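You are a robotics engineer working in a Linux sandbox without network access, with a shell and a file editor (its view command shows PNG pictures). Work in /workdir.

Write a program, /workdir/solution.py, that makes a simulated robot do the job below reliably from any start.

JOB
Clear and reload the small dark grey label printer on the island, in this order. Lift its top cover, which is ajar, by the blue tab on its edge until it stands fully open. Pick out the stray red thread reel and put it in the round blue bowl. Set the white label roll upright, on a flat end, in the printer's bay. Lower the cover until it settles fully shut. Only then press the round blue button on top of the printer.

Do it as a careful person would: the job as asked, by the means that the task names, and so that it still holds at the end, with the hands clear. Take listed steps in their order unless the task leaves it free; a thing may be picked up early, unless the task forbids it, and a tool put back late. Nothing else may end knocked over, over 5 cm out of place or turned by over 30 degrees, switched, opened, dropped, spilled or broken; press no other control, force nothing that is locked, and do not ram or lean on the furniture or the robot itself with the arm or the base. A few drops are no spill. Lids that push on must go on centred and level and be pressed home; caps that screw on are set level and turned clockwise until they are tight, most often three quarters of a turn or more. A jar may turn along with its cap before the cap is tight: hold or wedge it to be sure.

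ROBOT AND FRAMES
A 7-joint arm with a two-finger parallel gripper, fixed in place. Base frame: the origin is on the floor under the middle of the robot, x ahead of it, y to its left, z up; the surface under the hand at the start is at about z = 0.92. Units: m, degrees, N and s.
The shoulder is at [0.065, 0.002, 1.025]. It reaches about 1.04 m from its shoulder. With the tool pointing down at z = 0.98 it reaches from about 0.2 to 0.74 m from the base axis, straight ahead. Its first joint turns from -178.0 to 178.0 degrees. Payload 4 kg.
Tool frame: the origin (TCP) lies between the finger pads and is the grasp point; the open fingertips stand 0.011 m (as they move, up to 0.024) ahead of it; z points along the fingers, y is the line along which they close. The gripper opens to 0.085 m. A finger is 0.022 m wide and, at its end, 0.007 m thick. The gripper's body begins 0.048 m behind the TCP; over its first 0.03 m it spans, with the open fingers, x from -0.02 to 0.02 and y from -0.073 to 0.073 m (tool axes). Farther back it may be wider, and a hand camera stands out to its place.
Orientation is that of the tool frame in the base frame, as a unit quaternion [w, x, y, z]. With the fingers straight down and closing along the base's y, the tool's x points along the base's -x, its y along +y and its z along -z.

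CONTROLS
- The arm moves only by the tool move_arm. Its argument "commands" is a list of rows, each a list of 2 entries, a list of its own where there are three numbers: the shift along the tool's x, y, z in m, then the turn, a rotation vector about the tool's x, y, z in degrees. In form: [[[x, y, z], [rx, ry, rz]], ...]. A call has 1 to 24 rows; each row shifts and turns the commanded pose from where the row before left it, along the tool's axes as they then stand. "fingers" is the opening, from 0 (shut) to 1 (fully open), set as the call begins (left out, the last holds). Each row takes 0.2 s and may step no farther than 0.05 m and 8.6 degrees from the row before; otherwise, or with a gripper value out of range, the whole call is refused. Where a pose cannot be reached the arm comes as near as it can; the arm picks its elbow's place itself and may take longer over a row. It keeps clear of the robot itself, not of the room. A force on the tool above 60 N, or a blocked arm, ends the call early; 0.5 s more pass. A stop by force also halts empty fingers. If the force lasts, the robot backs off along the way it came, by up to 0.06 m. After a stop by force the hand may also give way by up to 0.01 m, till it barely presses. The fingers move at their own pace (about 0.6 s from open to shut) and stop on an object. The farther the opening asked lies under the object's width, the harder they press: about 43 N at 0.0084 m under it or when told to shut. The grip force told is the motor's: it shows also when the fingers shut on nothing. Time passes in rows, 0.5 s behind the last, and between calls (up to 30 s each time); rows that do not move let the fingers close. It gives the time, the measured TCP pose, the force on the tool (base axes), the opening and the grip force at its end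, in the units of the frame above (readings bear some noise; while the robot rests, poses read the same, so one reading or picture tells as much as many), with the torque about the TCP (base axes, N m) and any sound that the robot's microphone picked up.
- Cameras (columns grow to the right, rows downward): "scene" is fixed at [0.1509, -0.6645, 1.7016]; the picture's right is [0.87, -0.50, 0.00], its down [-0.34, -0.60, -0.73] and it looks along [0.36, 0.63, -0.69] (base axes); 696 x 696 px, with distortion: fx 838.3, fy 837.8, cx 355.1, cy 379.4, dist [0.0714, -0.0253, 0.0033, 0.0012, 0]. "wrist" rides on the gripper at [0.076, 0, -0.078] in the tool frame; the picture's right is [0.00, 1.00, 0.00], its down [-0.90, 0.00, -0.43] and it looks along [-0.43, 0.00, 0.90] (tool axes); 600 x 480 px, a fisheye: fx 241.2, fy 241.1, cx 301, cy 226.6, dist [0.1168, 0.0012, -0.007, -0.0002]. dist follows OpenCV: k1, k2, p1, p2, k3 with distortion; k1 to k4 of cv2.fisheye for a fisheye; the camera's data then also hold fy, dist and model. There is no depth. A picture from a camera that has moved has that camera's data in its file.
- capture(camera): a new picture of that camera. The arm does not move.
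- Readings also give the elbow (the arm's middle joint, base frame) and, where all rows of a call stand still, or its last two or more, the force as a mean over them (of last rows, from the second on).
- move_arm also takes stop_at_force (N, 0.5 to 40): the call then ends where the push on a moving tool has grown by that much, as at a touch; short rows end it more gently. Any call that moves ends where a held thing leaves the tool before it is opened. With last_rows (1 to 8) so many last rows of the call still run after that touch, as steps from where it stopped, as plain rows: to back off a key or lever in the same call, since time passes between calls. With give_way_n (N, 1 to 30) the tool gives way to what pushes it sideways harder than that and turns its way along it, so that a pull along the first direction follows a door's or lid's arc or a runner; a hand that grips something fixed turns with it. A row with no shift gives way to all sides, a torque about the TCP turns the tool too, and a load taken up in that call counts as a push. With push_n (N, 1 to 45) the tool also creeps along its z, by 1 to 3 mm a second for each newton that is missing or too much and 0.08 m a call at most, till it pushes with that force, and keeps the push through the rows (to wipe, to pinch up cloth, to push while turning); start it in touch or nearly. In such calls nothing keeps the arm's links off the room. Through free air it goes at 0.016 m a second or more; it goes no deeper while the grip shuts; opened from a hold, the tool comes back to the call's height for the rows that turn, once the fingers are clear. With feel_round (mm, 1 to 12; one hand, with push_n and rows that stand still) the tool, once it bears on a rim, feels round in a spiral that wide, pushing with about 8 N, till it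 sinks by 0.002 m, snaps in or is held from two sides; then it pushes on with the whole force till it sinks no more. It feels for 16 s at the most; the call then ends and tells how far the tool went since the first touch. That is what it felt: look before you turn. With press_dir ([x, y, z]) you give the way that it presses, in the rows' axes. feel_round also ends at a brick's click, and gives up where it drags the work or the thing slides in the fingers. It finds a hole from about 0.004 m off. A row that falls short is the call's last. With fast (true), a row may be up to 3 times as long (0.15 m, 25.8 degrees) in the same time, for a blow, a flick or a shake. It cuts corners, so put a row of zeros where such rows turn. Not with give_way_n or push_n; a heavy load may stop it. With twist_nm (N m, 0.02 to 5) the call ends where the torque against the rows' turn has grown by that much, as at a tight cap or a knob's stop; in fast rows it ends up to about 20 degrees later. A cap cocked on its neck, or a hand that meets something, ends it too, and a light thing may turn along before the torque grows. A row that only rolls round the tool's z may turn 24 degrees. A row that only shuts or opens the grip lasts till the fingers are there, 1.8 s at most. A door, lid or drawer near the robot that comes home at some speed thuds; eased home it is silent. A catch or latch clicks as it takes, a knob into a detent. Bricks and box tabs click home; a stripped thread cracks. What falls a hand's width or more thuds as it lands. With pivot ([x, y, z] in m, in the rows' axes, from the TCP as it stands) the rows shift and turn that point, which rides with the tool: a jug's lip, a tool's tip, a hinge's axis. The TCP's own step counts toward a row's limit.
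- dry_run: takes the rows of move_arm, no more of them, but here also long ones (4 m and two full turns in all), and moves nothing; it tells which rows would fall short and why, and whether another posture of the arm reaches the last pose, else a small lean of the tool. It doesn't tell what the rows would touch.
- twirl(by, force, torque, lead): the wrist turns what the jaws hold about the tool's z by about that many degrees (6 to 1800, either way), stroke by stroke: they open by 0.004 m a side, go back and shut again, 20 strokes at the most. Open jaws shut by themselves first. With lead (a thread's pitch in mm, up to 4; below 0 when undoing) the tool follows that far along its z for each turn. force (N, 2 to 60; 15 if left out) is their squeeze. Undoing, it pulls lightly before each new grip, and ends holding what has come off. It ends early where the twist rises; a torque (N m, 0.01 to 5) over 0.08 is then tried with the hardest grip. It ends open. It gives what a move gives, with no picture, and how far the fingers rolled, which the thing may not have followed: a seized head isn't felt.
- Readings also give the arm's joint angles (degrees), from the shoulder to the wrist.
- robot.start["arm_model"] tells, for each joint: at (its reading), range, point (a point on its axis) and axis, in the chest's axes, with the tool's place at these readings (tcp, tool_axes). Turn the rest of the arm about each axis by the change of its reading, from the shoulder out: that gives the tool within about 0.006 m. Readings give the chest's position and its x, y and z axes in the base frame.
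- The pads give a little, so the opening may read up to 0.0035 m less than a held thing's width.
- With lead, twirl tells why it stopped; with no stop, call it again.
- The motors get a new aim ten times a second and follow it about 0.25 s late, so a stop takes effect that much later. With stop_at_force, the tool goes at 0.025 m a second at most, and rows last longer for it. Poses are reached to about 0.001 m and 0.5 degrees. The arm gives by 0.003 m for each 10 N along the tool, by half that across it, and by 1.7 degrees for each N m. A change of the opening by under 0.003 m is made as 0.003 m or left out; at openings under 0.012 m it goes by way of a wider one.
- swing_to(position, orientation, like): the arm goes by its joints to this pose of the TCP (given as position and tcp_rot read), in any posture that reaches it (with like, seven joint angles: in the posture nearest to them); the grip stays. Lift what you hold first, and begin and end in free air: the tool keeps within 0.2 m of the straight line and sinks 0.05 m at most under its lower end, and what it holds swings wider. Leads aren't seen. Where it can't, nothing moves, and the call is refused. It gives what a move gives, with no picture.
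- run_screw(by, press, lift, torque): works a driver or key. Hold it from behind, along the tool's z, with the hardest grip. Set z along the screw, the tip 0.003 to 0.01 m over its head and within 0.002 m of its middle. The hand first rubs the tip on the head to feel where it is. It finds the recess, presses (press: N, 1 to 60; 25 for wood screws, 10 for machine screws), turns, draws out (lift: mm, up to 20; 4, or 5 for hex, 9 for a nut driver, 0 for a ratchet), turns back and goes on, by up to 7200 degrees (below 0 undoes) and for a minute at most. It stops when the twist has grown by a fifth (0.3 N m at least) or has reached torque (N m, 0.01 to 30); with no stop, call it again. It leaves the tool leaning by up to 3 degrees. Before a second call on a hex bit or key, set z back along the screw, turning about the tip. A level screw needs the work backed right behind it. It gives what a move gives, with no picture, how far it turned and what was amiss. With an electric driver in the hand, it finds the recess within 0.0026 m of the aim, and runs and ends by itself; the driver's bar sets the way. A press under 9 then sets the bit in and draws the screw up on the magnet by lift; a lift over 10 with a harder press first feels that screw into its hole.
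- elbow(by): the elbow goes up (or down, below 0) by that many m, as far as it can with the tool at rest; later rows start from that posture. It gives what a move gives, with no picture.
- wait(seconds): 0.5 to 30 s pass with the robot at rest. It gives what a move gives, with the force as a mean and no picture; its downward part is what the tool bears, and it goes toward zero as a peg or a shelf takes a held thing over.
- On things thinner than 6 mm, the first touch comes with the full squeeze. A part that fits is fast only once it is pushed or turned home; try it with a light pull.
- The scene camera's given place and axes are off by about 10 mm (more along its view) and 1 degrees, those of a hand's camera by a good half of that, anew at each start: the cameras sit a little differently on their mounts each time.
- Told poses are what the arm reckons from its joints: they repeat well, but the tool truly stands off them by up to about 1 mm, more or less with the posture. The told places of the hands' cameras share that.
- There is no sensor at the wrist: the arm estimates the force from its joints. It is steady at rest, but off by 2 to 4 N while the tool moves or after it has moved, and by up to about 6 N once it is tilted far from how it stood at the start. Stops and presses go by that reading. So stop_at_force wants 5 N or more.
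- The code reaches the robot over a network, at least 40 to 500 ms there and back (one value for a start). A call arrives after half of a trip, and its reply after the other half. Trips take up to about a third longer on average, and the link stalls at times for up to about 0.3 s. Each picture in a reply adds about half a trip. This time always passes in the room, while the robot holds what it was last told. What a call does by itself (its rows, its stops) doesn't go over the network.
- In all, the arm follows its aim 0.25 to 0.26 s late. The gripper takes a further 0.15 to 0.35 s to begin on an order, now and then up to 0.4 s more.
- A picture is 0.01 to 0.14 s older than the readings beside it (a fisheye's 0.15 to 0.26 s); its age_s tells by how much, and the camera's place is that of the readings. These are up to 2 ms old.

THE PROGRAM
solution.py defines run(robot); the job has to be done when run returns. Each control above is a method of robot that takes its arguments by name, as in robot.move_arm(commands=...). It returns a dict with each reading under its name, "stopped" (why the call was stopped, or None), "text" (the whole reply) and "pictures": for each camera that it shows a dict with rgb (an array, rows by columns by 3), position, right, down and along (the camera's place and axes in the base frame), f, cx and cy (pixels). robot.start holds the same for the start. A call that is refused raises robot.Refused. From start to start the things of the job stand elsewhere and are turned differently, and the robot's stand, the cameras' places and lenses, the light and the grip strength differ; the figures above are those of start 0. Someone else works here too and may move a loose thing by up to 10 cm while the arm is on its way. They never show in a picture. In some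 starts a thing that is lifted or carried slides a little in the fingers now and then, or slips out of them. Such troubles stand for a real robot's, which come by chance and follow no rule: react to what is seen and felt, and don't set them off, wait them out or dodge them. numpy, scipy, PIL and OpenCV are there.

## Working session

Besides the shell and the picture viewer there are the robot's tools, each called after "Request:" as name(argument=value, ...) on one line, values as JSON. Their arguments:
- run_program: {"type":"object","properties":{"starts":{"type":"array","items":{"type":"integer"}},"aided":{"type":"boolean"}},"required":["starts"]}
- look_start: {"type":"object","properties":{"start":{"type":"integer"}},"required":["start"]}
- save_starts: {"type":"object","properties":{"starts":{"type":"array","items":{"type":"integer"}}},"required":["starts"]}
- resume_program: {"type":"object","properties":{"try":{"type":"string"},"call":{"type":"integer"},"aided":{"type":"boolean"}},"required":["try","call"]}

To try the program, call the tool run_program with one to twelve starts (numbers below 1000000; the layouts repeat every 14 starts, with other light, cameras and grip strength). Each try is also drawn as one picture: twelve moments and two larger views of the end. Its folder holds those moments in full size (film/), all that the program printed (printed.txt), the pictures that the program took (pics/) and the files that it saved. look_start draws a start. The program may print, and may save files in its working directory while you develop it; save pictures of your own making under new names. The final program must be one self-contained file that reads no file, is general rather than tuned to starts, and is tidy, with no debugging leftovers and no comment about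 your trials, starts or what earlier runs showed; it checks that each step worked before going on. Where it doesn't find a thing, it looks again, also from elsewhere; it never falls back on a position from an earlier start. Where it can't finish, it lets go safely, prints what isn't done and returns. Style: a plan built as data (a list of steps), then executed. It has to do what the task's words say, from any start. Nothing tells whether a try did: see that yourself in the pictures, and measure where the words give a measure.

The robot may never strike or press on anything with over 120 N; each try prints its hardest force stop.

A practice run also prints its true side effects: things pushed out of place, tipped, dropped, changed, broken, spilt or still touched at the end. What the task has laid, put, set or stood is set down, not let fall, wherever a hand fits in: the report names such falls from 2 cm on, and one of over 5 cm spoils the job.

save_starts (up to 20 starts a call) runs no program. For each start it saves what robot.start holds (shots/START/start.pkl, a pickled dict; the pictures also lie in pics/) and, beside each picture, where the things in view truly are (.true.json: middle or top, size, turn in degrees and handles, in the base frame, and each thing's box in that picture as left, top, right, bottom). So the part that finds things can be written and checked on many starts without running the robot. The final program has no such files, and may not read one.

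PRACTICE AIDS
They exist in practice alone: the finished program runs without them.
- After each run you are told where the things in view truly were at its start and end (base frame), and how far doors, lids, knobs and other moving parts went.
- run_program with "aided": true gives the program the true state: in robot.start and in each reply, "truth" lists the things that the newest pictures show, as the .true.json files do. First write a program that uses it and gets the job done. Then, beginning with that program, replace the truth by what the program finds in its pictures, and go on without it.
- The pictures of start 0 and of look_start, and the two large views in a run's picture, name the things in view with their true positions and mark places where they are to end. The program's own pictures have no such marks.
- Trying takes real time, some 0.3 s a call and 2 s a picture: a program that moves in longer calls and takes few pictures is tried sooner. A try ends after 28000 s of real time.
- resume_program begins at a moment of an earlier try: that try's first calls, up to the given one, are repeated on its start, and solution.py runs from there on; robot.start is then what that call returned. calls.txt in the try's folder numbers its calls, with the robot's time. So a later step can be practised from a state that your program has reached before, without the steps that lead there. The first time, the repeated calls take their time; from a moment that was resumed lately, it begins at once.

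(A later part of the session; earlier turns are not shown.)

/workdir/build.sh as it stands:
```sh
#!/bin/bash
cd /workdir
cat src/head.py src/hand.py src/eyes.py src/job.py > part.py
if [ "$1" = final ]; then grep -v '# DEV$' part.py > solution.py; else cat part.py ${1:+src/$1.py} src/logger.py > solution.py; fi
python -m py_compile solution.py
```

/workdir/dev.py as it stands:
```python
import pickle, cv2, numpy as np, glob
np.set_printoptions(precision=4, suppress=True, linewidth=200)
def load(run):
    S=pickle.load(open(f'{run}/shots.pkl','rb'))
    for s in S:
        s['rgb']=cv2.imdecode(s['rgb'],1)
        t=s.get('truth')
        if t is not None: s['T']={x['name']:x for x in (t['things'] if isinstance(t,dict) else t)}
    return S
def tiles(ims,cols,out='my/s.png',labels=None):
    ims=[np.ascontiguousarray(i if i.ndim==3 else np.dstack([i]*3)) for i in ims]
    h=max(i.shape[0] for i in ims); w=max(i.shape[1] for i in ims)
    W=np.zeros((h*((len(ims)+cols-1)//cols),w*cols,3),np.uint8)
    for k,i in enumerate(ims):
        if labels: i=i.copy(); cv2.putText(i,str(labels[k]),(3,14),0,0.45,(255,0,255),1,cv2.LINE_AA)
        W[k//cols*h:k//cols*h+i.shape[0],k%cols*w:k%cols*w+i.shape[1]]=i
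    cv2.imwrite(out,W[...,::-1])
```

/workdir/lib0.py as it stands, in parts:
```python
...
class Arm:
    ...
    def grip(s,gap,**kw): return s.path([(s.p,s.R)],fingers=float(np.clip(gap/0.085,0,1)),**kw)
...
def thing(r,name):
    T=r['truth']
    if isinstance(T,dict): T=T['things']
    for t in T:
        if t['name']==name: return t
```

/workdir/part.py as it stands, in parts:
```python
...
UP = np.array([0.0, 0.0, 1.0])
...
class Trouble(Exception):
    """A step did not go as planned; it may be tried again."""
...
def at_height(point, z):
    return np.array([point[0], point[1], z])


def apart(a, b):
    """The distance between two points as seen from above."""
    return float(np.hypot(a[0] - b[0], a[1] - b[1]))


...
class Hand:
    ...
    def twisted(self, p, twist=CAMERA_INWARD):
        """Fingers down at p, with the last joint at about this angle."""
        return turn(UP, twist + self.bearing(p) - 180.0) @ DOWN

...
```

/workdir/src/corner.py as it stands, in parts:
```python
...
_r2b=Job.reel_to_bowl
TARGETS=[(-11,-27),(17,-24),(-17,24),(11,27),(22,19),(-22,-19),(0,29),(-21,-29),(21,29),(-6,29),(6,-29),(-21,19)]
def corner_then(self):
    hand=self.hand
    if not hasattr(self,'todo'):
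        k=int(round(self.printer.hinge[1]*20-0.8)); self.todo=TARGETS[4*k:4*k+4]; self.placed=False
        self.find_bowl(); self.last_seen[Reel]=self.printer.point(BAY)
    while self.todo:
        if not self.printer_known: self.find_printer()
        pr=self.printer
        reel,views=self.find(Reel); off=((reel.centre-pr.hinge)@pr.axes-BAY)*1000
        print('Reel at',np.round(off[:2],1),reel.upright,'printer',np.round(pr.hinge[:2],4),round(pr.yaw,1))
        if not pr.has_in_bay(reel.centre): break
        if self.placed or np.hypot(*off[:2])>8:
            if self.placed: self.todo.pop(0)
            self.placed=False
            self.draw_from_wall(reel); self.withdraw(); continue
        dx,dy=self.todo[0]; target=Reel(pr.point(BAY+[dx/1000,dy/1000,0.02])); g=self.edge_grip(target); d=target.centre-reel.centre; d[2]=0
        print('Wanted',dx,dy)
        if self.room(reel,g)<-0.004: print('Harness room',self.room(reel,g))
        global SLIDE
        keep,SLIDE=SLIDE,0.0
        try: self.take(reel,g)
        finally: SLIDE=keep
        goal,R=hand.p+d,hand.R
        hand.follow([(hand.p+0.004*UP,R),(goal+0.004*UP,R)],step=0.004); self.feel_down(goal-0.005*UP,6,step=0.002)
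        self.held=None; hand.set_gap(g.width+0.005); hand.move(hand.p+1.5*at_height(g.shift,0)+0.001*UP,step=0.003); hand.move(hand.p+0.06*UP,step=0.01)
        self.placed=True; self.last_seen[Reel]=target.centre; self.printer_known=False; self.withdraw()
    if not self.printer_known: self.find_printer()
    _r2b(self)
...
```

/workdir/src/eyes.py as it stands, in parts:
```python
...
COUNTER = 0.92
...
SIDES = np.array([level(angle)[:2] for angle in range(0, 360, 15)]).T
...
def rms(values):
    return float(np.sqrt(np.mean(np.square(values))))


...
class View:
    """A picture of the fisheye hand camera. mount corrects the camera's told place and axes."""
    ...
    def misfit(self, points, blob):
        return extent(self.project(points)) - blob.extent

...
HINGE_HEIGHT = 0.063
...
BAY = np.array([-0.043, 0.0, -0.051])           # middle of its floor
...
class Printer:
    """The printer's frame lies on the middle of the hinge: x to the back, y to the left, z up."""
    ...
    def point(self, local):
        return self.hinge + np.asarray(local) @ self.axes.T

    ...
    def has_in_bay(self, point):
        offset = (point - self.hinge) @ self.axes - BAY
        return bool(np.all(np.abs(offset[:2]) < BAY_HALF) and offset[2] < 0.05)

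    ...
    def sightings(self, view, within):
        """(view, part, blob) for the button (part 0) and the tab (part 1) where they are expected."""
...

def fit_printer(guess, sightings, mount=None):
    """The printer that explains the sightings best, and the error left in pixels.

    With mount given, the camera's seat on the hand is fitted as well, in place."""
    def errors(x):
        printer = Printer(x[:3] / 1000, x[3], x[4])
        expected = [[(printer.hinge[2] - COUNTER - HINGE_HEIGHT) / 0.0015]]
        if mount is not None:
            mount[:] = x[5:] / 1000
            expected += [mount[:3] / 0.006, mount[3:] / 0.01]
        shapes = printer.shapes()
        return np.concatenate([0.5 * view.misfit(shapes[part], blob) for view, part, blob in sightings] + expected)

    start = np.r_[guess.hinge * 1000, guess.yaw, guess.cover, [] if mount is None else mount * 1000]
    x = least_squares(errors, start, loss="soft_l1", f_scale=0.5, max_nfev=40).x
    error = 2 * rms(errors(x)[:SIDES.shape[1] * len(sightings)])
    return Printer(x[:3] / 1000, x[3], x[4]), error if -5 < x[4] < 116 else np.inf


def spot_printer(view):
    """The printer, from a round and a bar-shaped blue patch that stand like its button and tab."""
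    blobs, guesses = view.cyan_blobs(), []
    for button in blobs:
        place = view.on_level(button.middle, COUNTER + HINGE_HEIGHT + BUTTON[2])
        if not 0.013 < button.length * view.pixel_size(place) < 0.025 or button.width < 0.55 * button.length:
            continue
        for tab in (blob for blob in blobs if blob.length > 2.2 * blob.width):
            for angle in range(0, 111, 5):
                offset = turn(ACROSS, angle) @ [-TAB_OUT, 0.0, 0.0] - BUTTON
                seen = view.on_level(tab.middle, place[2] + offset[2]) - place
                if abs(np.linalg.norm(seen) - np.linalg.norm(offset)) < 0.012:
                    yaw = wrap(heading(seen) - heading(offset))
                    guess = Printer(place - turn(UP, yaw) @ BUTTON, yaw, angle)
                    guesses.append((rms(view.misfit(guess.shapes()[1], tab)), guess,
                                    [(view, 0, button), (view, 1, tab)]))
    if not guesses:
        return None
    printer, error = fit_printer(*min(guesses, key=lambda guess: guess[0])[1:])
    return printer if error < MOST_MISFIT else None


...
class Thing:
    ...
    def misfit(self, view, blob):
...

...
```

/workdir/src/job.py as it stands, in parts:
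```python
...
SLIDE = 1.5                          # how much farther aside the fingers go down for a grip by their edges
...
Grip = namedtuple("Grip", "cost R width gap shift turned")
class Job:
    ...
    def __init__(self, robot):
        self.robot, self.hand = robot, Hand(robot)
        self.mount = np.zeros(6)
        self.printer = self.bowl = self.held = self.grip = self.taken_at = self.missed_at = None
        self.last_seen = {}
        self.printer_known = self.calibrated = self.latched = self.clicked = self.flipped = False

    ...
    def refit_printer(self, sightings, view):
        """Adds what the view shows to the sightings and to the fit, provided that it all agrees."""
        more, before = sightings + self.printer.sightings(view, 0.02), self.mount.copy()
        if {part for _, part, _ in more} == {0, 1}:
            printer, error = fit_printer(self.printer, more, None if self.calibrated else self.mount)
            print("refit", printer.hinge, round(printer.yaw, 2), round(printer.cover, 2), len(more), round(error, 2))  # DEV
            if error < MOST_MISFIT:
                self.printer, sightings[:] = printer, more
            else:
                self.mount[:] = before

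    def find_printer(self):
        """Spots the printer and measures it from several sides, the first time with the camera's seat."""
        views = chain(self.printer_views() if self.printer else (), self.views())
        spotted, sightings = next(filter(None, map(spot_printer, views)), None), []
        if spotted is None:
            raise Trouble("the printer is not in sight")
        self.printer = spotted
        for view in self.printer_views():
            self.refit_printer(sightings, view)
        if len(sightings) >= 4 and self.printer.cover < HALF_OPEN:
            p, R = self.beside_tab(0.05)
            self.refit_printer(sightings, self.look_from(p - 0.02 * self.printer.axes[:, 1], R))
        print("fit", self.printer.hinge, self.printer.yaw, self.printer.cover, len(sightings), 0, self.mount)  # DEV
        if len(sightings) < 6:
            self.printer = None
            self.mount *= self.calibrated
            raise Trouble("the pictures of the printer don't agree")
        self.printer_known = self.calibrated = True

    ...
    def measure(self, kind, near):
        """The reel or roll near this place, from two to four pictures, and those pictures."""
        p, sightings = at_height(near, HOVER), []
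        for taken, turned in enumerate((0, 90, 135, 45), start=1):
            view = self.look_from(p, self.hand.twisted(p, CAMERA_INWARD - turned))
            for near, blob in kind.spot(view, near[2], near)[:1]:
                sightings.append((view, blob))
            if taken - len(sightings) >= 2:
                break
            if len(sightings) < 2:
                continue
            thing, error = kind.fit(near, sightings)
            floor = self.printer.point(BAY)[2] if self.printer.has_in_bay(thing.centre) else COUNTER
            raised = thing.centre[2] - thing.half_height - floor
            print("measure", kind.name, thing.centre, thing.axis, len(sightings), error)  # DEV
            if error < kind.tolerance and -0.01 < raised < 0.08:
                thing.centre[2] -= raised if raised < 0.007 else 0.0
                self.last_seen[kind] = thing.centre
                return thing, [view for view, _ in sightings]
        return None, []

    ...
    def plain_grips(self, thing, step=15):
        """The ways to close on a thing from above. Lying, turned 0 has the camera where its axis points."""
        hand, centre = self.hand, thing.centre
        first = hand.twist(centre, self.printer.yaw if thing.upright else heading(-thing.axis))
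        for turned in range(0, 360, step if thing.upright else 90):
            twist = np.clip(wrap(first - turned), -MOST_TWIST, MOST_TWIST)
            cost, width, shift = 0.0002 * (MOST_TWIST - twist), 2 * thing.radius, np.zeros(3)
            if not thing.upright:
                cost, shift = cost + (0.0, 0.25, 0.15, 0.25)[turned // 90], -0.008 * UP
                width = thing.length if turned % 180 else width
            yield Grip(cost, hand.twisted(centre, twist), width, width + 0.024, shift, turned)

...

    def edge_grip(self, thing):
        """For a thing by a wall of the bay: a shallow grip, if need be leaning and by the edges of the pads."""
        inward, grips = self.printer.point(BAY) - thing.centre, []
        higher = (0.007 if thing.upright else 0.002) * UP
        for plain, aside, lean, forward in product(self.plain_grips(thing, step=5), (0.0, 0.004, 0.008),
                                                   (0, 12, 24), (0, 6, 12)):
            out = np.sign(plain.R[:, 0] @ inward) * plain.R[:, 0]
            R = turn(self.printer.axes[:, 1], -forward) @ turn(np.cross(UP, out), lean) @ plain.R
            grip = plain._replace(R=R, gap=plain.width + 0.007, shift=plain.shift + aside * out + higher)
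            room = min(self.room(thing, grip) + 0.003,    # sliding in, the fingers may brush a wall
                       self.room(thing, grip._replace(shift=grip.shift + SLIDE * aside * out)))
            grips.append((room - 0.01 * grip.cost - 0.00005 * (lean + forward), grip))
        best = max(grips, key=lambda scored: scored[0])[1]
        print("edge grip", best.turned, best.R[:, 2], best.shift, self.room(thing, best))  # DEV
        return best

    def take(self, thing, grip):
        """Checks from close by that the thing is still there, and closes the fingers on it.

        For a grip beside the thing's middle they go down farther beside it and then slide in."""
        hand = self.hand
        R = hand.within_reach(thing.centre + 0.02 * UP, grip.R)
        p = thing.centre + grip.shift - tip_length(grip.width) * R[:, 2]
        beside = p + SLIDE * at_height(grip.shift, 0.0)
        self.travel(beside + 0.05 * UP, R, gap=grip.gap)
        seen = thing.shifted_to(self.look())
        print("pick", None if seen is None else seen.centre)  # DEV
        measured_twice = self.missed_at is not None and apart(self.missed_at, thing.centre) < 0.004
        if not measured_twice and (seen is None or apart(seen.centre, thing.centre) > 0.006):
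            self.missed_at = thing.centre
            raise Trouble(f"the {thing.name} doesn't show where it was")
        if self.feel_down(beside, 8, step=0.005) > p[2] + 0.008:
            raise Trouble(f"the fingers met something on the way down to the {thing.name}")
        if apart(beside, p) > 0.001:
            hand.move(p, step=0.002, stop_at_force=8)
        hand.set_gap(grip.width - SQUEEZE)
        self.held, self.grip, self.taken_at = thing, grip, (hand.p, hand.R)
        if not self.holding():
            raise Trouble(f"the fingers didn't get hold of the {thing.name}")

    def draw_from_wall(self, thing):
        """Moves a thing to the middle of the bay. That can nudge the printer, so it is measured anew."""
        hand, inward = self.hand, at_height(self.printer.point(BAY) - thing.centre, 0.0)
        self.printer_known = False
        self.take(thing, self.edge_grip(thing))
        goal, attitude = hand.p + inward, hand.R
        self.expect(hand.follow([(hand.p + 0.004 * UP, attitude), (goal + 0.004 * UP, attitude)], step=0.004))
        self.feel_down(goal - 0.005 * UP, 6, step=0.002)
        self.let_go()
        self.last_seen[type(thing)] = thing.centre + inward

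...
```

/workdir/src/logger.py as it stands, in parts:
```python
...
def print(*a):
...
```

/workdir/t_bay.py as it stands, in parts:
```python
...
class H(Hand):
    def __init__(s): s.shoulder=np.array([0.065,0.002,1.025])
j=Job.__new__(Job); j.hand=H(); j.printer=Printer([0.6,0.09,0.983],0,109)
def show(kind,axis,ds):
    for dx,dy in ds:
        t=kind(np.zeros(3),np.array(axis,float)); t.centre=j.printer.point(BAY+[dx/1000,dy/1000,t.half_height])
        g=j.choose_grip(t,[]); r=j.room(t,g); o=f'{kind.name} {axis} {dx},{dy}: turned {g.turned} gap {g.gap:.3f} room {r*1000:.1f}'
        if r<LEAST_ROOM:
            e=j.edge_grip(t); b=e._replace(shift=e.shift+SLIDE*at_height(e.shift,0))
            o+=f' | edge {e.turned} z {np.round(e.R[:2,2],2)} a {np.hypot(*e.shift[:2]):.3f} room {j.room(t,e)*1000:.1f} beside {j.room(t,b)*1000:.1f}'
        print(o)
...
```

```bash
cd /workdir && grep -h "measure reel" runs/016_start6[234]/log.txt | awk '{print $6}' | tr -d ']' | tr '\n' ' '; python - <<'E'
p='src/job.py'; s=open(p).read()
s=s.replace('''            floor = self.printer.point(BAY)[2] if self.printer.has_in_bay(thing.centre) else COUNTER
            raised = thing.centre[2] - thing.half_height - floor
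''','''            in_bay = self.printer.has_in_bay(thing.centre)    # there the shade hides its foot
            raised = thing.centre[2] - thing.half_height - (self.printer.point(BAY)[2] if in_bay else COUNTER)
''').replace("raised if raised < 0.007 else 0.0","raised if raised < (0.016 if in_bay else 0.007) else 0.0")
s=s.replace("def edge_grip(self, thing):","def edge_grip(self, thing, inward):").replace("inward, grips = self.printer.point(BAY) - thing.centre, []\n        higher = (0.007 if thing.upright else 0.002) * UP","grips, higher = [], (0.007 if thing.upright else 0.002) * UP")
s=s.replace('''            room = min(self.room(thing, grip) + 0.003,    # sliding in, the fingers may brush a wall
                       self.room(thing, grip._replace(shift=grip.shift + SLIDE * aside * out)))
''','''            going_down, gripping, leaving = (self.room(thing, grip._replace(shift=grip.shift + offset))
                                             for offset in (SLIDE * aside * out, 0.0, inward))
            room = min(going_down, gripping + 0.003, leaving + 0.003)    # moving level, it may brush a wall
''')
s=s.replace('''        hand, inward = self.hand, at_height(self.printer.point(BAY) - thing.centre, 0.0)
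        self.printer_known = False
        self.take(thing, self.edge_grip(thing))
''','''        hand, axes = self.hand, self.printer.axes
        inward = axes @ ((self.printer.point(BAY) - thing.centre) @ axes * [0.5 if thing.upright else 1.0, 1.0, 0.0])
        self.printer_known = False
        self.take(thing, self.edge_grip(thing, inward))
''').replace("Moves a thing to the middle of the bay.","Moves a thing toward the middle of the bay.")
open(p,'w').write(s)
p='t_bay.py'; s=open(p).read(); s=s.replace("e=j.edge_grip(t);","iw=-np.array([dx*(.5 if t.upright else 1),dy,0])/1000; e=j.edge_grip(t,iw);").replace("{j.room(t,b)*1000:.1f}'","{j.room(t,b)*1000:.1f} leave {j.room(t,e._replace(shift=e.shift+iw))*1000:.1f}'"); open(p,'w').write(s)
p='src/corner.py'; s=open(p).read()
s=s.replace("g=self.edge_grip(target); d=target.centre-reel.centre; d[2]=0","d=target.centre-reel.centre; d[2]=0; g=self.edge_grip(target,-d)").replace("np.hypot(*off[:2])>8","abs(off[1])>9")
s=s.replace("TARGETS=[(-11,-27),(17,-24),(-17,24),(11,27),","TARGETS=[(17,-24),(11,27),(13,-28),(-11,-28),")
open(p,'w').write(s)
E
./build.sh corner; python t_bay.py | head -17
```

```text
0.9554 0.9555 0.9553 0.9565 0.9553 0.9557 0.9542 0.9556 0.9547 0.9547 0.9551 0.9559 0.9555 0.9567 0.9555 0.9563 0.9562 0.956 0.9549 0.9574 0.9563 0.9568 0.9577 0.9605 0.9604 0.9605 0.9604 0.9569 0.9569 0.9576 0.9579 0.9568 0.9576 0.9572 0.9572 0.9566 0.9565 0.9574 reel (0, 0, 1) 0,0: turned 0 gap 0.048 room 7.0
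reel (0, 0, 1) 3,4: turned 0 gap 0.040 room 7.0
reel (0, 0, 1) 0,8: turned 0 gap 0.040 room 3.0 | edge 20 z [0.21 0.  ] a 0.004 room 6.4 beside 8.4 leave 11.6
reel (0, 0, 1) 8,12: turned 0 gap 0.040 room -1.0 | edge 325 z [0.21 0.  ] a 0.004 room 5.5 beside 8.1 leave 9.0
reel (0, 0, 1) 0,30: turned 90 gap 0.040 room -12.3 | edge 75 z [0.21 0.  ] a 0.004 room 1.1 beside 2.6 leave 1.1
reel (0, 0, 1) 4,-30: turned 45 gap 0.040 room -14.0 | edge 85 z [0.21 0.  ] a 0.004 room 3.3 beside 3.4 leave 2.0
reel (0, 0, 1) -11,-28: turned 60 gap 0.040 room -6.9 | edge 310 z [0.21 0.  ] a 0.008 room -2.5 beside 5.4 leave 3.2
reel (0, 0, 1) 11,28: turned 30 gap 0.040 room -15.9 | edge 120 z [0.21 0.  ] a 0.008 room -0.8 beside 2.5 leave 3.0
reel (0, 0, 1) -17,25: turned 45 gap 0.040 room -9.0 | edge 40 z [0. 0.] a 0.008 room -3.5 beside 0.2 leave 0.9
reel (0, 0, 1) 17,-25: turned 0 gap 0.040 room -14.1 | edge 45 z [ 0.38 -0.29] a 0.008 room 0.6 beside 3.6 leave 3.6
reel (0, 0, 1) -21,-21: turned 30 gap 0.040 room -8.9 | edge 325 z [0. 0.] a 0.008 room -1.2 beside 5.3 leave 4.7
reel (0, 0, 1) 23,19: turned 0 gap 0.040 room -8.0 | edge 150 z [0.45 0.2 ] a 0.008 room 0.6 beside 6.1 leave 5.2
reel (0, 0, 1) -23,19: turned 0 gap 0.040 room -8.0 | edge 30 z [0. 0.] a 0.008 room -0.9 beside 5.2 leave 7.8
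reel (0, 0, 1) 23,0: turned 0 gap 0.048 room 3.2
reel (0, 0, 1) -23,0: turned 0 gap 0.048 room 1.7 | edge 0 z [0. 0.] a 0.008 room 11.0 beside 13.5 leave 13.5
reel (0, 0, 1) -23,-31: turned 45 gap 0.040 room -15.0 | edge 315 z [0. 0.] a 0.008 room -7.6 beside 0.9 leave 1.5
reel (0, 0, 1) 23,31: turned 0 gap 0.040 room -20.0 | edge 135 z [0.29 0.29] a 0.008 room -5.5 beside 2.5 leave 5.1
```

Request:
run_program(starts=[64,65])

```text
start 64: the program ran to its end; ended at 833 s after 534 calls; force stops 0; side effects: none; picture: runs/017_start64/film.png
truly, at the start (base frame, m): printer lid middle [0.612, 0.04, 1.001], turned to 25.0 degrees (shut 0.0, open 110.0); red thread reel middle [0.607, 0.04, 0.952], turned 0.0 degrees; dessert coupe middle [0.6, -0.42, 0.948], turned 0.0 degrees; label roll middle [0.494, -0.305, 0.94], turned -163.0 degrees; printer roll bay top [0.607, 0.04, 0.932], turned -90.0 degrees; print button middle [0.544, 0.01, 0.984], slid to -0.0 (shut 0.0, open 0.003); label printer middle [0.54, 0.04, 0.95], turned -90.0 degrees; ejector knob middle [0.6, -0.106, 0.978], turned to 0.0 degrees (shut 0.0, open 360.0); ice maker module middle [0.6, -0.22, 0.945], turned 90.0 degrees; right module screw middle [0.63, -0.272, 0.977], turned to -0.0 degrees (shut 0.0, open 1080.0); module cover middle [0.604, -0.305, 0.972], turned to -0.0 degrees (shut 0.0, open 120.0); left module screw middle [0.63, -0.338, 0.977], turned to -0.0 degrees (shut 0.0, open 1080.0); battery charger middle [0.6, 0.27, 0.94], turned -90.0 degrees
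truly, at the end (base frame, m): printer lid middle [0.593, 0.042, 0.983], turned to -0.0 degrees (shut 0.0, open 110.0); red thread reel middle [0.605, -0.423, 0.946], turned 43.0 degrees; dessert coupe middle [0.6, -0.42, 0.948], turned 0.0 degrees; print button middle [0.529, 0.011, 0.984], slid to -0.0 (shut 0.0, open 0.003); label printer middle [0.525, 0.041, 0.95], turned -89.0 degrees; ejector knob middle [0.6, -0.106, 0.978], turned to 0.0 degrees (shut 0.0, open 360.0); label printer cord middle [0.704, 0.133, 0.93]; label printer plug middle [0.778, 0.17, 0.99], turned -90.0 degrees; new water filter middle [0.82, 0.04, 1.005], turned 0.0 degrees; new water filter middle [0.82, -0.03, 1.005], turned 0.0 degrees; battery charger middle [0.6, 0.27, 0.94], turned -90.0 degrees; new water filter middle [0.82, -0.1, 1.005], turned 0.0 degrees; ice maker module middle [0.6, -0.22, 0.945], turned 90.0 degrees; battery charger plug middle [0.778, 0.275, 0.99], turned -90.0 degrees; steel polish cap middle [0.82, -0.2, 1.142], turned -90.0 degrees; right module screw middle [0.63, -0.272, 0.977], turned to -0.0 degrees (shut 0.0, open 1080.0)
truly, parts that move: printer lid turns from 0 (shut) to 110 (open) degrees: 25 at the start, -0 to 110 on the way, -0 at the end; print button slides from 0 (shut) to 3 (open) mm: -0 at the start, -0 to 2 on the way, -0 at the end; ejector knob turns from 0 (shut) to 360 (open) degrees: 0 at the start, 0 to 0 on the way, 0 at the end; right module screw turns from 0 (shut) to 1080 (open) degrees: -0 at the start, -0 to -0 on the way, -0 at the end; module cover turns from 0 (shut) to 120 (open) degrees: -0 at the start, -0 to -0 on the way, -0 at the end; left module screw turns from 0 (shut) to 1080 (open) degrees: -0 at the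 start, -0 to -0 on the way, -0 at the end; top island storage drawer slides from 0 (shut) to 455 (open) mm: 0 at the start, 0 to 0 on the way, 0 at the end
Reel at [-1.1 -0.1] True printer [0.6499 0.0404] -0.3
Wanted 17 -24
Reel at [ 19.3 -22.8] True printer [0.6486 0.0409] 0.6
Reel at [9.6 0.9] True printer [0.6485 0.0411] 0.6
Wanted 11 27
Reel at [10.1 28.6] True printer [0.6474 0.0408] 0.8
Reel at [ 3.2 -0.9] True printer [0.6431 0.0414] 0.6
Wanted 13 -28
Reel at [ 13.6 -27.6] True printer [0.6423 0.0411] 0.5
Reel at [ 6.8 -0.8] True printer [0.6405 0.0408] 0.4
Wanted -11 -28
Reel at [ -7.5 -26.4] True printer [0.6354 0.0393] -0.1
Trying to put the reel in the bowl: the reel doesn't show where it was.
Trying to put the reel in the bowl: the reel slipped out of the fingers.

start 65: the program ran to its end; ended at 469 s after 299 calls; force stops 0; side effects: none; picture: runs/017_start65/film.png
truly, at the start (base frame, m): printer lid middle [0.562, 0.14, 1.001], turned to 25.0 degrees (shut 0.0, open 110.0); red thread reel middle [0.557, 0.14, 0.952], turned 0.0 degrees; dessert coupe middle [0.514, -0.342, 0.948], turned -87.0 degrees; label roll middle [0.189, -0.397, 0.94], turned 49.0 degrees; printer roll bay top [0.557, 0.14, 0.932], turned -90.0 degrees; print button middle [0.494, 0.11, 0.984], slid to -0.0 (shut 0.0, open 0.003); ejector knob middle [0.55, -0.006, 0.978], turned to 0.0 degrees (shut 0.0, open 360.0); label printer middle [0.49, 0.14, 0.95], turned -90.0 degrees; ice maker module middle [0.55, -0.12, 0.945], turned 90.0 degrees; right module screw middle [0.58, -0.172, 0.977], turned to -0.0 degrees (shut 0.0, open 1080.0); module cover middle [0.554, -0.205, 0.972], turned to -0.0 degrees (shut 0.0, open 120.0); left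 module screw middle [0.58, -0.238, 0.977], turned to -0.0 degrees (shut 0.0, open 1080.0); steel polish cap middle [0.77, -0.1, 1.142], turned -90.0 degrees; new water filter middle [0.77, 0.0, 1.005], turned 0.0 degrees; label printer cord middle [0.661, 0.235, 0.928]; new water filter middle [0.77, 0.07, 1.005], turned 0.0 degrees
truly, at the end (base frame, m): printer lid middle [0.616, 0.14, 1.022], turned to 110.0 degrees (shut 0.0, open 110.0); red thread reel middle [0.569, 0.14, 0.952], turned -1.0 degrees; dessert coupe middle [0.514, -0.342, 0.948], turned -87.0 degrees; label roll middle [0.189, -0.397, 0.94], turned 49.0 degrees; printer roll bay top [0.559, 0.14, 0.932], turned -90.0 degrees; print button middle [0.496, 0.11, 0.984], slid to -0.0 (shut 0.0, open 0.003); label printer middle [0.492, 0.14, 0.95], turned -90.0 degrees; ejector knob middle [0.55, -0.006, 0.978], turned to 0.0 degrees (shut 0.0, open 360.0); new water filter middle [0.77, 0.14, 1.005], turned 0.0 degrees; label printer plug middle [0.728, 0.27, 0.99], turned -90.0 degrees; new water filter middle [0.77, 0.07, 1.005], turned 0.0 degrees; label printer cord middle [0.661, 0.235, 0.928]; new water filter middle [0.77, 0.0, 1.005], turned 0.0 degrees; steel polish cap middle [0.77, -0.1, 1.142], turned -90.0 degrees; battery charger middle [0.55, 0.37, 0.94], turned -90.0 degrees; battery charger plug middle [0.728, 0.375, 0.99], turned -90.0 degrees
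truly, parts that move: printer lid turns from 0 (shut) to 110 (open) degrees: 25 at the start, 25 to 110 on the way, 110 at the end; print button slides from 0 (shut) to 3 (open) mm: -0 at the start, -0 to -0 on the way, -0 at the end; ejector knob turns from 0 (shut) to 360 (open) degrees: 0 at the start, 0 to 0 on the way, 0 at the end; right module screw turns from 0 (shut) to 1080 (open) degrees: -0 at the start, -0 to -0 on the way, -0 at the end; module cover turns from 0 (shut) to 120 (open) degrees: -0 at the start, -0 to -0 on the way, -0 at the end; left module screw turns from 0 (shut) to 1080 (open) degrees: -0 at the start, -0 to -0 on the way, -0 at the end
Reel at [0.4 0.1] True printer [0.6005 0.1391] -0.2
Wanted 21 29
Reel at [19.1 26.5] True printer [0.6042 0.1388] -0.3
Reel at [9.3 0.9] True printer [0.603 0.139] -0.2
Wanted -6 29
Trying to put the reel in the bowl: the fingers met something on the way down to the reel.
Reel at [9.3 0.6] True printer [0.603 0.139] -0.2
Wanted -6 29
Trying to put the reel in the bowl: the fingers met something on the way down to the reel.
Reel at [9.4 0.7] True printer [0.603 0.139] -0.2
Wanted -6 29
Trying to put the reel in the bowl: the fingers met something on the way down to the reel.
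Reel at [9.3 0.9] True printer [0.603 0.139] -0.2
Wanted -6 29
Trying to put the reel in the bowl: the fingers met something on the way down to the reel.
Reel at [9.  0.8] True printer [0.603 0.139] -0.2
Wanted -6 29
Trying to put the reel in the bowl: the fingers met something on the way down to the reel.
Reel at [9.1 0.6] True printer [0.603 0.139] -0.2
Wanted -6 29
Trying to put the reel in the bowl: the fingers met something on the way down to the reel.
Reel at [9.2 0.6] True printer [0.603 0.139] -0.2
Wanted -6 29
Trying to put the reel in the bowl: the fingers met something on the way down to the reel.
Reel at [9.2 0.8] True printer [0.603 0.139] -0.2
Wanted -6 29
Trying to put the reel in the bowl: the fingers met something on the way down to the reel.
Reel at [9.2 0.7] True printer [0.603 0.139] -0.2
Wanted -6 29
Trying to put the reel in the bowl: the fingers met something on the way down to the reel.
Reel at [9.1 0.9] True printer [0.603 0.139] -0.2
Wanted -6 29
Trying to put the reel in the bowl: the fingers met something on the way down to the reel.
Reel at [9.2 0.8] True printer [0.603 0.139] -0.2
Wanted -6 29
Trying to put the reel in the bowl: the fingers met something on the way down to the reel.
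Reel at [9.2 0.6] True printer [0.603 0.139] -0.2
Wanted -6 29
Trying to put the reel in the bowl: the fingers met something on the way down to the reel.
Not done: put the reel in the bowl; stand the roll in the bay; lower the cover until it is shut; press the button.
```

```bash
cd /workdir && for s in 61 62 66; do echo == $s; grep -E '>>|thud' runs/012_start$s/log.txt | grep -v -E 'costs|fit|bowl|cover' | sed -n '/Laid/,$p' | sed -E 's/ q \[[^]]*\]//' | cut -c1-120; done
```

```text
== 61
   >> Laid [ 0.3789 -0.0413  0.942 ] [0.0813 0.9967 0.    ]
   >> grip 0.016 0 [ 0.  0. -1.] 0.068 [-0.    -0.    -0.008] inf
   >> pick [ 0.3784 -0.0427  0.942 ]
   >> set_down -0.00040000000000006697 [0.4, -0.3, 1.0]
   >> measure roll [ 0.384  -0.0282  0.9406] [0.9901 0.1402 0.    ] 2 0.0007999723718942763
   >> core end [False]
   >> grip 0.068 0 [ 0.  0. -1.] 0.068 [-0.    -0.    -0.008] inf
   >> pick [ 0.383  -0.0276  0.942 ]
   >> set_down -0.0036000000000000476 [1.5, 1.7, 1.2]
   >> measure roll [0.3584 0.1775 0.9379] [0. 0. 1.] 2 0.0006504450610297468
   >> grip 0.0 330 [ 0.  0. -1.] 0.068 [0. 0. 0.] inf
   >> pick [0.3581 0.1771 0.94  ]
   >> set_down 0.00019999999999997797 [0.4, 1.4, -0.5]
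   >> measure roll [0.6067 0.1384 0.9498] [0. 0. 1.] 2 0.0006633206557991224
   >> latched True [-0.      0.0001  0.025 ]
   >> clicked True [-0.0006  0.0008  0.0237]
   >> lit True
== 62
   >> Laid [0.3046 0.0293 0.942 ] [-0.2262  0.9741  0.    ]
   >> grip 0.015 0 [ 0.  0. -1.] 0.068 [-0.    -0.    -0.008] inf
   >> pick [0.305  0.0273 0.942 ]
   >> set_down -0.000700000000000145 [1.4, 1.7, 1.0]
   >> measure roll [0.2995 0.0417 0.9371] [0.5742 0.8187 0.    ] 2 0.0003472188249708404
   >> core end []
   >> grip 0.062 0 [ 0.  0. -1.] 0.068 [-0.    -0.    -0.008] inf
   >> pick [0.2999 0.0431 0.942 ]
   >> Trying to stand the roll in the bay: the roll slipped out of the fingers.
   >> measure roll [ 0.2845 -0.0855  0.9386] [0. 0. 1.] 2 0.0006849721236866095
   >> grip 0.001 30 [ 0.  0. -1.] 0.068 [0. 0. 0.] inf
   >> pick [ 0.2844 -0.0853  0.94  ]
   >> set_down 0.000200000000000089 [1.2, 1.9, 1.4]
   >> measure roll [0.5563 0.1398 0.9506] [0. 0. 1.] 2 0.0006130082474003653
   >> latched True [-0.0007 -0.      0.024 ]
   >> clicked True [ 0.0001 -0.      0.0222]
   >> lit True
== 66
   >> Laid [ 0.3501 -0.1028  0.942 ] [0.2941 0.9558 0.    ]
   >> grip 0.016 0 [ 0.  0. -1.] 0.068 [-0.    -0.    -0.008] inf
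   >> pick [ 0.3492 -0.1038  0.942 ]
   >> set_down 0.0043999999999999595 [-0.7, -0.5, 0.2]
   >> measure roll [ 0.3591 -0.0906  0.9393] [0.9463 0.3232 0.    ] 2 0.0005634876645306566
   >> core end [False]
   >> grip 0.063 0 [ 0.  0. -1.] 0.068 [-0.    -0.    -0.008] inf
   >> pick None
   >> Trying to stand the roll in the bay: the roll doesn't show where it was.
   >> measure roll [ 0.3589 -0.0907  0.939 ] [0.9473 0.3202 0.    ] 2 0.0006100357910817268
   >> core end [False]
   >> grip 0.063 0 [ 0.  0. -1.] 0.068 [-0.    -0.    -0.008] inf
   >> pick None
#160 lay_then>roll_to_bay>turn_over>carry>travel>fly 10 t 266.9 [0.3506, 0.0873, 1.0603] F [-1.4, -1.0, -1.5] gap 0.0325
   >> Trying to stand the roll in the bay: the roll slipped out of the fingers.
   >> measure roll [0.3541 0.0776 0.9322] [-0.0687  0.9976  0.    ] 2 0.0010094019378508719
   >> core end [True, False]
   >> grip 0.019 0 [ 0.  0. -1.] 0.068 [-0.    -0.    -0.008] inf
   >> pick [0.3526 0.0787 0.942 ]
   >> set_down -0.0026000000000001577 [-2.3, 1.3, -0.8]
   >> measure roll [ 0.3505 -0.0196  0.9367] [0. 0. 1.] 2 0.0005947286362991315
   >> grip 0.001 15 [ 0.  0. -1.] 0.068 [0. 0. 0.] inf
   >> pick [ 0.3502 -0.0195  0.94  ]
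   >> set_down 0.0008999999999999009 [-1.3, 0.3, 0.4]
   >> measure roll [0.6079 0.1412 0.9493] [0. 0. 1.] 2 0.0006148943116647254
   >> latched True [-0.0005  0.0001  0.0273]
   >> clicked True [-0.0003  0.0004  0.023 ]
   >> lit True
```

```bash
cd /workdir && grep -v costs runs/017_start64/log.txt | sed -E 's/ q \[[^]]*\]//; s/corner_then>//; s/reel_to_bowl>//' | sed -n '/Reel at \[ -7.5/,/reel_in_bowl/p' | grep -v -E 'find_bowl|measure>|capture|find_printer|refit|withdraw' | cut -c1-170 | tail -42
```

```text
#367 draw_from_wall 9 t 545.9 [0.5884, 0.046, 0.9814] F [1.5, -1.8, -1.0] gap 0.03 21.8 
#368 draw_from_wall>feel_down>move 5 s=6.00 t 547.7 [0.588, 0.0455, 0.9785] F [1.0, -1.1, 0.1] gap 0.03 21.3 stopped in row 5: the force on the tool changed by as much a
#369 draw_from_wall>let_go>set_gap 3 f=0.45 t 549.2 [0.5885, 0.0455, 0.9791] F [3.6, -0.9, 0.8] gap 0.0384 0.0 
#370 draw_from_wall>let_go>fly 5 t 551.0 [0.5875, 0.0454, 1.0232] F [1.4, -0.9, -1.7] gap 0.0387 0.1 
   >> fit [0.6327 0.0418 0.9781] 0.9893845793091882 112.01205158843149 8 0 [ 0.004   0.0051 -0.0005 -0.0001  0.0087 -0.0005]
   >> bowl [ 0.5995 -0.4189  0.976 ]
   >> measure reel [0.5841 0.0386 0.9558] [0. 0. 1.] 2 0.000436020447269486
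   >> grip -0.096 0 [ 0.2074 -0.015  -0.9781] 0.04 [0. 0. 0.] 0.00829368133779488
#408 pick>take>travel>fly 14 f=0.47 t 603.8 [0.579, 0.0387, 1.0588] F [1.9, -0.3, 0.5] gap 0.0399 0.0 
#409 pick>take>travel>fly 2 t 605.0 [0.5792, 0.0391, 1.0214] F [0.4, -2.1, 0.4] gap 0.0399 0.1 
   >> pick [0.5911 0.0385 0.9471]
   >> Trying to put the reel in the bowl: the reel doesn't show where it was.
   >> bowl [ 0.5994 -0.4187  0.976 ]
   >> measure reel [0.5841 0.0388 0.9575] [0. 0. 1.] 2 0.00045831228213482966
   >> grip -0.096 0 [ 0.2074 -0.0149 -0.9781] 0.04 [0. 0. 0.] 0.008510872428482356
#423 pick>take>travel>fly 14 f=0.47 t 629.4 [0.5794, 0.039, 1.0609] F [2.4, -0.3, 0.2] gap 0.0405 0.1 
#424 pick>take>travel>fly 2 t 630.6 [0.5792, 0.0392, 1.0196] F [1.7, -0.6, 0.6] gap 0.0405 0.1 
   >> pick [0.5913 0.0386 0.9471]
#427 pick>take>feel_down>move 10 s=8.00 t 635.1 [0.579, 0.0393, 0.9706] F [0.1, 0.2, 1.5] gap 0.0405 0.1 
#428 pick>take>set_gap 3 f=0.19 t 636.8 [0.5791, 0.0393, 0.9709] F [0.3, 0.2, 2.0] gap 0.0276 21.4 
#429 pick>rise>fly 5 t 638.8 [0.579, 0.0397, 1.0609] F [0.8, -0.9, 0.4] gap 0.0276 21.8 
#430 carry>travel>fly 6 t 640.7 [0.463, 0.0379, 1.0593] F [1.1, -0.3, -0.1] gap 0.0276 21.8 
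#431 carry>travel>fly 23 t 642.4 [0.4646, -0.0604, 1.06] F [1.4, 0.5, -0.3] gap 0.0165 0.2 heard: thud | stopped in row 6: the held thing left the tool; the commande
   >> Trying to put the reel in the bowl: the reel slipped out of the fingers.
   >> bowl [ 0.5993 -0.4187  0.976 ]
   >> measure reel [ 0.4676 -0.0226  0.9387] [0. 0. 1.] 2 0.0003832415823586729
   >> grip 0.138 90 [ 0.  0. -1.] 0.052000000000000005 [0. 0. 0.] inf
#444 pick>take>travel>fly 6 f=0.61 t 664.6 [0.4678, -0.0222, 1.0593] F [0.5, 0.6, 0.0] gap 0.0525 0.1 
#445 pick>take>travel>fly 2 t 665.8 [0.4667, -0.0227, 1.0132] F [0.2, 0.2, -0.2] gap 0.0525 0.0 
   >> pick [ 0.4675 -0.0219  0.94  ]
#448 pick>take>feel_down>move 10 s=8.00 t 670.3 [0.468, -0.0236, 0.9649] F [1.0, 1.0, 0.8] gap 0.0525 0.0 
#449 pick>take>set_gap 3 f=0.19 t 672.3 [0.4681, -0.0236, 0.9654] F [1.0, 0.8, 0.9] gap 0.0279 21.6 
#450 pick>rise>fly 5 t 674.0 [0.468, -0.0232, 1.0605] F [0.6, -0.6, -0.3] gap 0.0279 22.0 
#451 carry>travel>fly 11 t 677.0 [0.4646, -0.023, 1.0603] F [0.4, -1.1, 1.0] gap 0.0279 21.8 
#452 carry>travel>fly 20 t 681.9 [0.4706, -0.4206, 1.0588] F [0.0, 0.5, 0.0] gap 0.0279 21.8 
#453 carry>travel>fly 7 t 684.2 [0.5988, -0.4176, 1.06] F [1.3, -1.5, -1.1] gap 0.0279 22.1 
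#454 carry>travel>fly 2 t 685.4 [0.5977, -0.4175, 1.0459] F [0.6, -1.1, 0.3] gap 0.0279 21.8 
   >> bowl held [ 0.5988 -0.4182  0.976 ]
#457 set_down>feel_down>move 22 s=6.00 t 692.2 [0.5981, -0.4182, 0.9727] F [0.3, 0.2, 1.3] gap 0.0279 21.5 stopped in row 22: the force on the tool changed by as much 
   >> set_down 0.0017999999999999128 [0.3, 0.2, 1.3]
#458 set_down>let_go>set_gap 3 f=0.45 t 694.0 [0.5981, -0.4182, 0.9727] F [0.8, -0.1, 0.7] gap 0.0387 0.0 
#459 set_down>let_go>fly 5 t 695.7 [0.5981, -0.4185, 1.0179] F [1.4, -0.6, 0.2] gap 0.0387 0.1 
```

```bash
cd /workdir && grep -h ">> refit" runs/017_start64/log.txt | tail -12 | cut -c7-; for s in 016_start62 016_start63 016_start64 017_start64 017_start65; do grep -h ">> refit" runs/$s/log.txt | awk '{printf "%s/%s ", $(NF-1), $NF}' | cut -c1-400; echo; done; python - <<'E'
from dev import *
S=load('runs/017_start64')
ks=[k for k,s in enumerate(S) if 371<s['n']<398 and 'find_printer' in s['tag']]
print(ks)
tiles([S[k]['rgb'][20:320,100:500] for k in ks],3,labels=[f"{k} {S[k]['tag'][-30:]}" for k in ks])
E
```

```text
refit [0.6401 0.0403 0.9772] 0.33 112.72 2 0.36
refit [0.6408 0.0407 0.9777] 0.43 112.2 4 0.62
refit [0.6405 0.0406 0.9777] 0.37 112.26 6 0.67
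refit [0.6405 0.0408 0.978 ] 0.44 112.11 8 0.75
refit [0.6346 0.0386 0.9766] -0.15 113.15 2 0.3
refit [0.6354 0.0394 0.9777] -0.04 112.2 4 0.69
refit [0.6355 0.0392 0.9783] -0.11 111.97 6 0.81
refit [0.6354 0.0393 0.9782] -0.06 112.02 8 0.82
refit [0.6321 0.0409 0.9766] 0.86 112.86 2 0.38
refit [0.6328 0.0417 0.9777] 0.99 112.05 4 0.66
refit [0.6327 0.0416 0.9779] 0.92 112.12 6 0.67
refit [0.6327 0.0418 0.9781] 0.99 112.01 8 0.74
2/0.23 4/0.26 6/0.3 8/0.36 2/0.21 4/0.54 6/0.66 8/0.68 2/0.22 4/0.59 6/0.68 8/0.68 2/0.22 4/0.47 6/0.57 8/0.6 2/0.23 4/0.5 6/0.58 8/0.61 2/0.21 4/0.61 6/0.65 8/0.69 2/0.24 4/0.54 6/0.62 8/0.64 2/0.21 4/0.53 6/0.58 8/0.62 2/0.24 4/0.59 6/0.75 8/0.74 2/0.22 4/0.58 6/0.65 8/0.68 

2/0.28 4/0.34 6/0.34 8/0.37 2/0.37 4/0.75 6/0.73 8/0.76 2/0.36 4/0.71 6/0.7 8/0.75 2/0.33 4/0.59 6/0.66 8/0.73 2/0.38 4/0.65 6/0.69 8/0.73 2/0.38 4/0.65 6/0.69 8/0.75 2/0.38 4/0.58 6/0.7 8/0.74 2/0.35 4/0.68 6/0.72 8/0.77 2/0.38 4/0.62 6/0.73 8/0.74 

2/0.35 4/0.37 6/0.4 8/0.43 2/0.36 4/0.62 6/0.62 8/0.72 2/0.35 4/0.6 6/0.67 8/0.76 2/0.36 4/0.66 6/0.69 8/0.75 2/0.33 4/0.64 6/0.68 8/0.7 2/0.35 4/0.74 6/0.76 8/0.83 2/0.37 4/0.73 6/0.8 8/0.79 2/0.34 4/0.73 6/0.75 8/0.82 2/0.36 4/0.62 6/0.67 8/0.76 2/0.38 4/0.83 6/0.79 8/0.83 

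2/0.35 4/0.36 6/0.37 8/0.41 2/0.38 4/0.64 6/0.73 8/0.77 2/0.37 4/0.72 6/0.74 8/0.76 2/0.36 4/0.66 6/0.64 8/0.71 2/0.37 4/0.68 6/0.67 8/0.74 2/0.35 4/0.71 6/0.71 8/0.79 2/0.36 4/0.62 6/0.67 8/0.75 2/0.3 4/0.69 6/0.81 8/0.82 2/0.38 4/0.66 6/0.67 8/0.74 

2/0.3 4/0.34 6/0.33 8/0.4 2/0.35 4/0.59 6/0.61 8/0.66 2/0.31 4/0.53 6/0.54 8/0.65 

[68, 69, 70, 71, 72]
```

View /workdir/my/s.png

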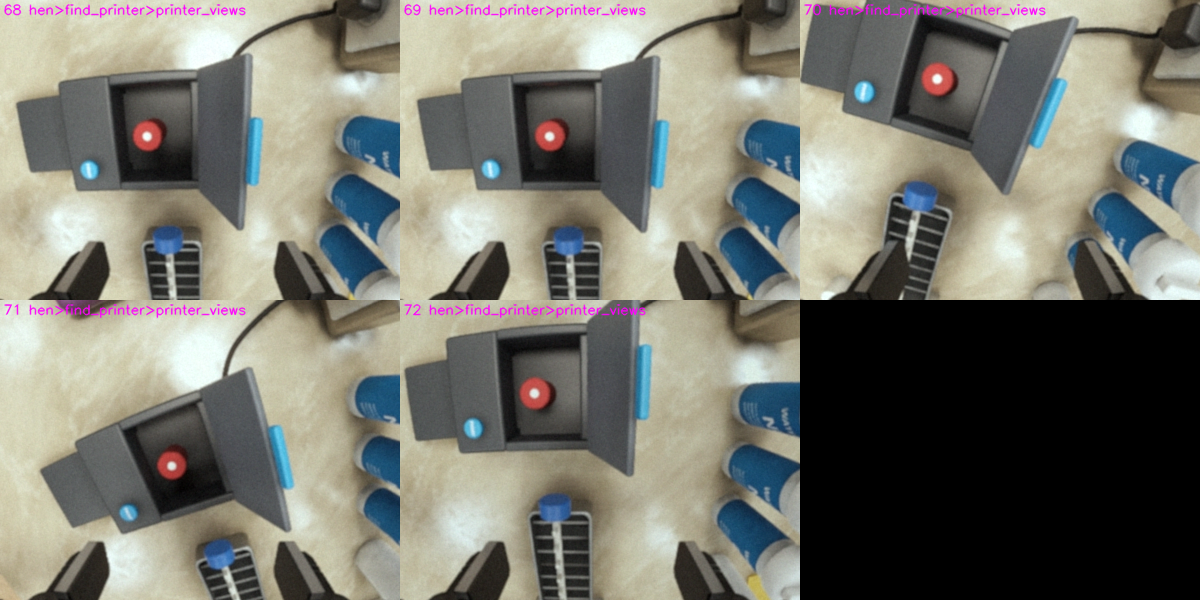

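```bash
cd /workdir && python - <<'E'
p='src/eyes.py'; s=open(p).read()
a=s.index("def fit_printer"); b=s.index("def spot_printer")
s=s[:a]+'''def fit_printer(guess, sightings, mount=None, height=None):
    """The printer that explains the sightings best, and the error left in pixels.

    With mount given, the camera's seat on the hand is fitted as well, in place; with height, the hinge keeps it."""
    def posed(x):
        return Printer(at_height(x / 1000, height or x[2] / 1000), x[3], x[4])

    def errors(x):
        expected = [[(x[2] / 1000 - COUNTER - HINGE_HEIGHT) / 0.0015]]
        if mount is not None:
            mount[:] = x[5:] / 1000
            expected += [mount[:3] / 0.006, mount[3:] / 0.01]
        shapes = posed(x).shapes()
        return np.concatenate([0.5 * view.misfit(shapes[part], blob) for view, part, blob in sightings] + expected)

    start = np.r_[guess.hinge * 1000, guess.yaw, guess.cover, [] if mount is None else mount * 1000]
    x = least_squares(errors, start, loss="soft_l1", f_scale=0.5, max_nfev=40).x
    error = 2 * rms(errors(x)[:SIDES.shape[1] * len(sightings)])
    return posed(x), error if -5 < x[4] < 116 else np.inf


'''+s[b:]
open(p,'w').write(s)
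E
./build.sh; cat > t_rf.py <<'E'
from dev import *
import re,part
from part import *
for run in ('016_start62','016_start63','016_start64','017_start64','017_start65'):
    S=load('runs/'+run); L=open('runs/'+run+'/log.txt').read()
    F=[[float(x) for x in re.findall(r'-?\d+\.?\d*(?:e-?\d+)?',l)] for l in L.splitlines() if l.startswith('   >> fit')]
    mount=np.array(F[0][7:13]); z=F[0][2]; n=F[-1]
    ks=[k for k,s in enumerate(S) if 'printer_views' in s['tag']][-4:]
    pr=Printer(n[:3],n[3],n[4]); si=sum([pr.sightings(View(S[k],mount),0.02) for k in ks],[])
    q,e=fit_printer(pr,si,height=z)
    print(run,pr.hinge,round(pr.cover,1),'->',q.hinge,round(q.yaw,2),round(q.cover,1),round(e,2))
    for v,pt,b in si[:2]: print('     ',pt,np.round(v.misfit(q.shapes()[pt],b)[::6],1))
E
python t_rf.py
```

```text
016_start62 [0.5806 0.1456 0.9803] 111.3 -> [0.5815 0.1458 0.9824] 1.15 110.1 0.92
      0 [0.3 0.5 0.3 0.5]
      1 [ 1.2  1.7 -0.1  1.2]
016_start63 [0.5867 0.0938 0.9808] 111.6 -> [0.5878 0.0941 0.9831] -0.28 110.3 1.01
      0 [ 0.1  0.5 -0.1 -0.4]
      1 [0.9 2.4 0.5 1.1]
016_start64 [0.6336 0.0457 0.9793] 111.9 -> [0.6353 0.0462 0.9828] 0.86 110.0 1.26
      0 [0.1 0.1 0.1 0.2]
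      1 [ 1.5  2.7 -0.2  1.8]
017_start64 [0.6327 0.0418 0.9781] 112.0 -> [0.6349 0.0425 0.9827] 0.86 109.5 1.46
      0 [-0.3  0.3  0.2 -0.2]
      1 [1.4 3.1 0.  2. ]
017_start65 [0.603  0.139  0.9796] 111.5 -> [0.6041 0.1394 0.9819] -0.24 110.2 0.93
      0 [-0.3  0.6  0.4  0.1]
      1 [0.6 1.7 0.3 1.3]
```

```bash
cd /workdir && python - <<'E'
p='src/eyes.py'; s=open(p).read()
s=s.replace('''        return np.concatenate([0.5 * view.misfit(shapes[part], blob) for view, part, blob in sightings] + expected)
''','''        misfits = 0.5 * np.array([view.misfit(shapes[part], blob) for view, part, blob in sightings])
        if height:    # sizes aren't needed then, and a patch looks smaller against a bright ground
            misfits -= misfits.mean(axis=1, keepdims=True)
        return np.concatenate([misfits.ravel()] + expected)
''')
open(p,'w').write(s)
p='src/job.py'; s=open(p).read()
s=s.replace("fit_printer(self.printer, more, None if self.calibrated else self.mount)","fit_printer(self.printer, more, None if self.hinge_height else self.mount, self.hinge_height)")
s=s.replace("            self.mount *= self.calibrated\n","            self.mount *= self.hinge_height is not None\n")
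s=s.replace("self.printer_known = self.calibrated = True","self.printer_known, self.hinge_height = True, self.printer.hinge[2]")
s=s.replace("self.printer_known = self.calibrated = self.latched","self.printer_known = self.latched")
s=s.replace("self.printer = self.bowl = self.held","self.printer = self.hinge_height = self.bowl = self.held")
# avoid repeating a grip that was blocked
s=s.replace("self.last_seen = {}","self.last_seen, self.blocked = {}, []")
s=s.replace('''            if not thing.upright:
                cost, shift = cost + (0.0''','''            R = hand.twisted(centre, twist)
            cost += 0.5 * sum(apart(centre, place) < 0.01 and closing @ R[:, 1] > 0.95 for place, closing in self.blocked)
            if not thing.upright:
                cost, shift = cost + (0.0''').replace("yield Grip(cost, hand.twisted(centre, twist), width","yield Grip(cost, R, width")
s=s.replace('''            raise Trouble(f"the fingers met something on the way down to the {thing.name}")''','''            self.blocked.append((thing.centre, R[:, 1]))
            raise Trouble(f"the fingers met something on the way down to the {thing.name}")''')
open(p,'w').write(s)
p='t_bay.py'; s=open(p).read(); s=s.replace("j.hand=H();","j.hand=H(); j.blocked=[];"); open(p,'w').write(s)
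E
./build.sh; python t_rf.py | grep -v '^  '; python t_bay.py | head -3
```

```text
016_start62 [0.5806 0.1456 0.9803] 111.3 -> [0.5816 0.1458 0.9824] 1.15 110.0 0.38
016_start63 [0.5867 0.0938 0.9808] 111.6 -> [0.5879 0.0942 0.9831] -0.25 110.2 0.39
016_start64 [0.6336 0.0457 0.9793] 111.9 -> [0.6354 0.0462 0.9828] 0.87 109.9 0.51
017_start64 [0.6327 0.0418 0.9781] 112.0 -> [0.635  0.0425 0.9827] 0.85 109.4 0.7
017_start65 [0.603  0.139  0.9796] 111.5 -> [0.6042 0.1395 0.9819] -0.22 110.1 0.4
reel (0, 0, 1) 0,0: turned 0 gap 0.048 room 7.0
reel (0, 0, 1) 3,4: turned 0 gap 0.040 room 7.0
reel (0, 0, 1) 0,8: turned 0 gap 0.040 room 3.0 | edge 20 z [0.21 0.  ] a 0.004 room 6.4 beside 8.4 leave 11.6
```

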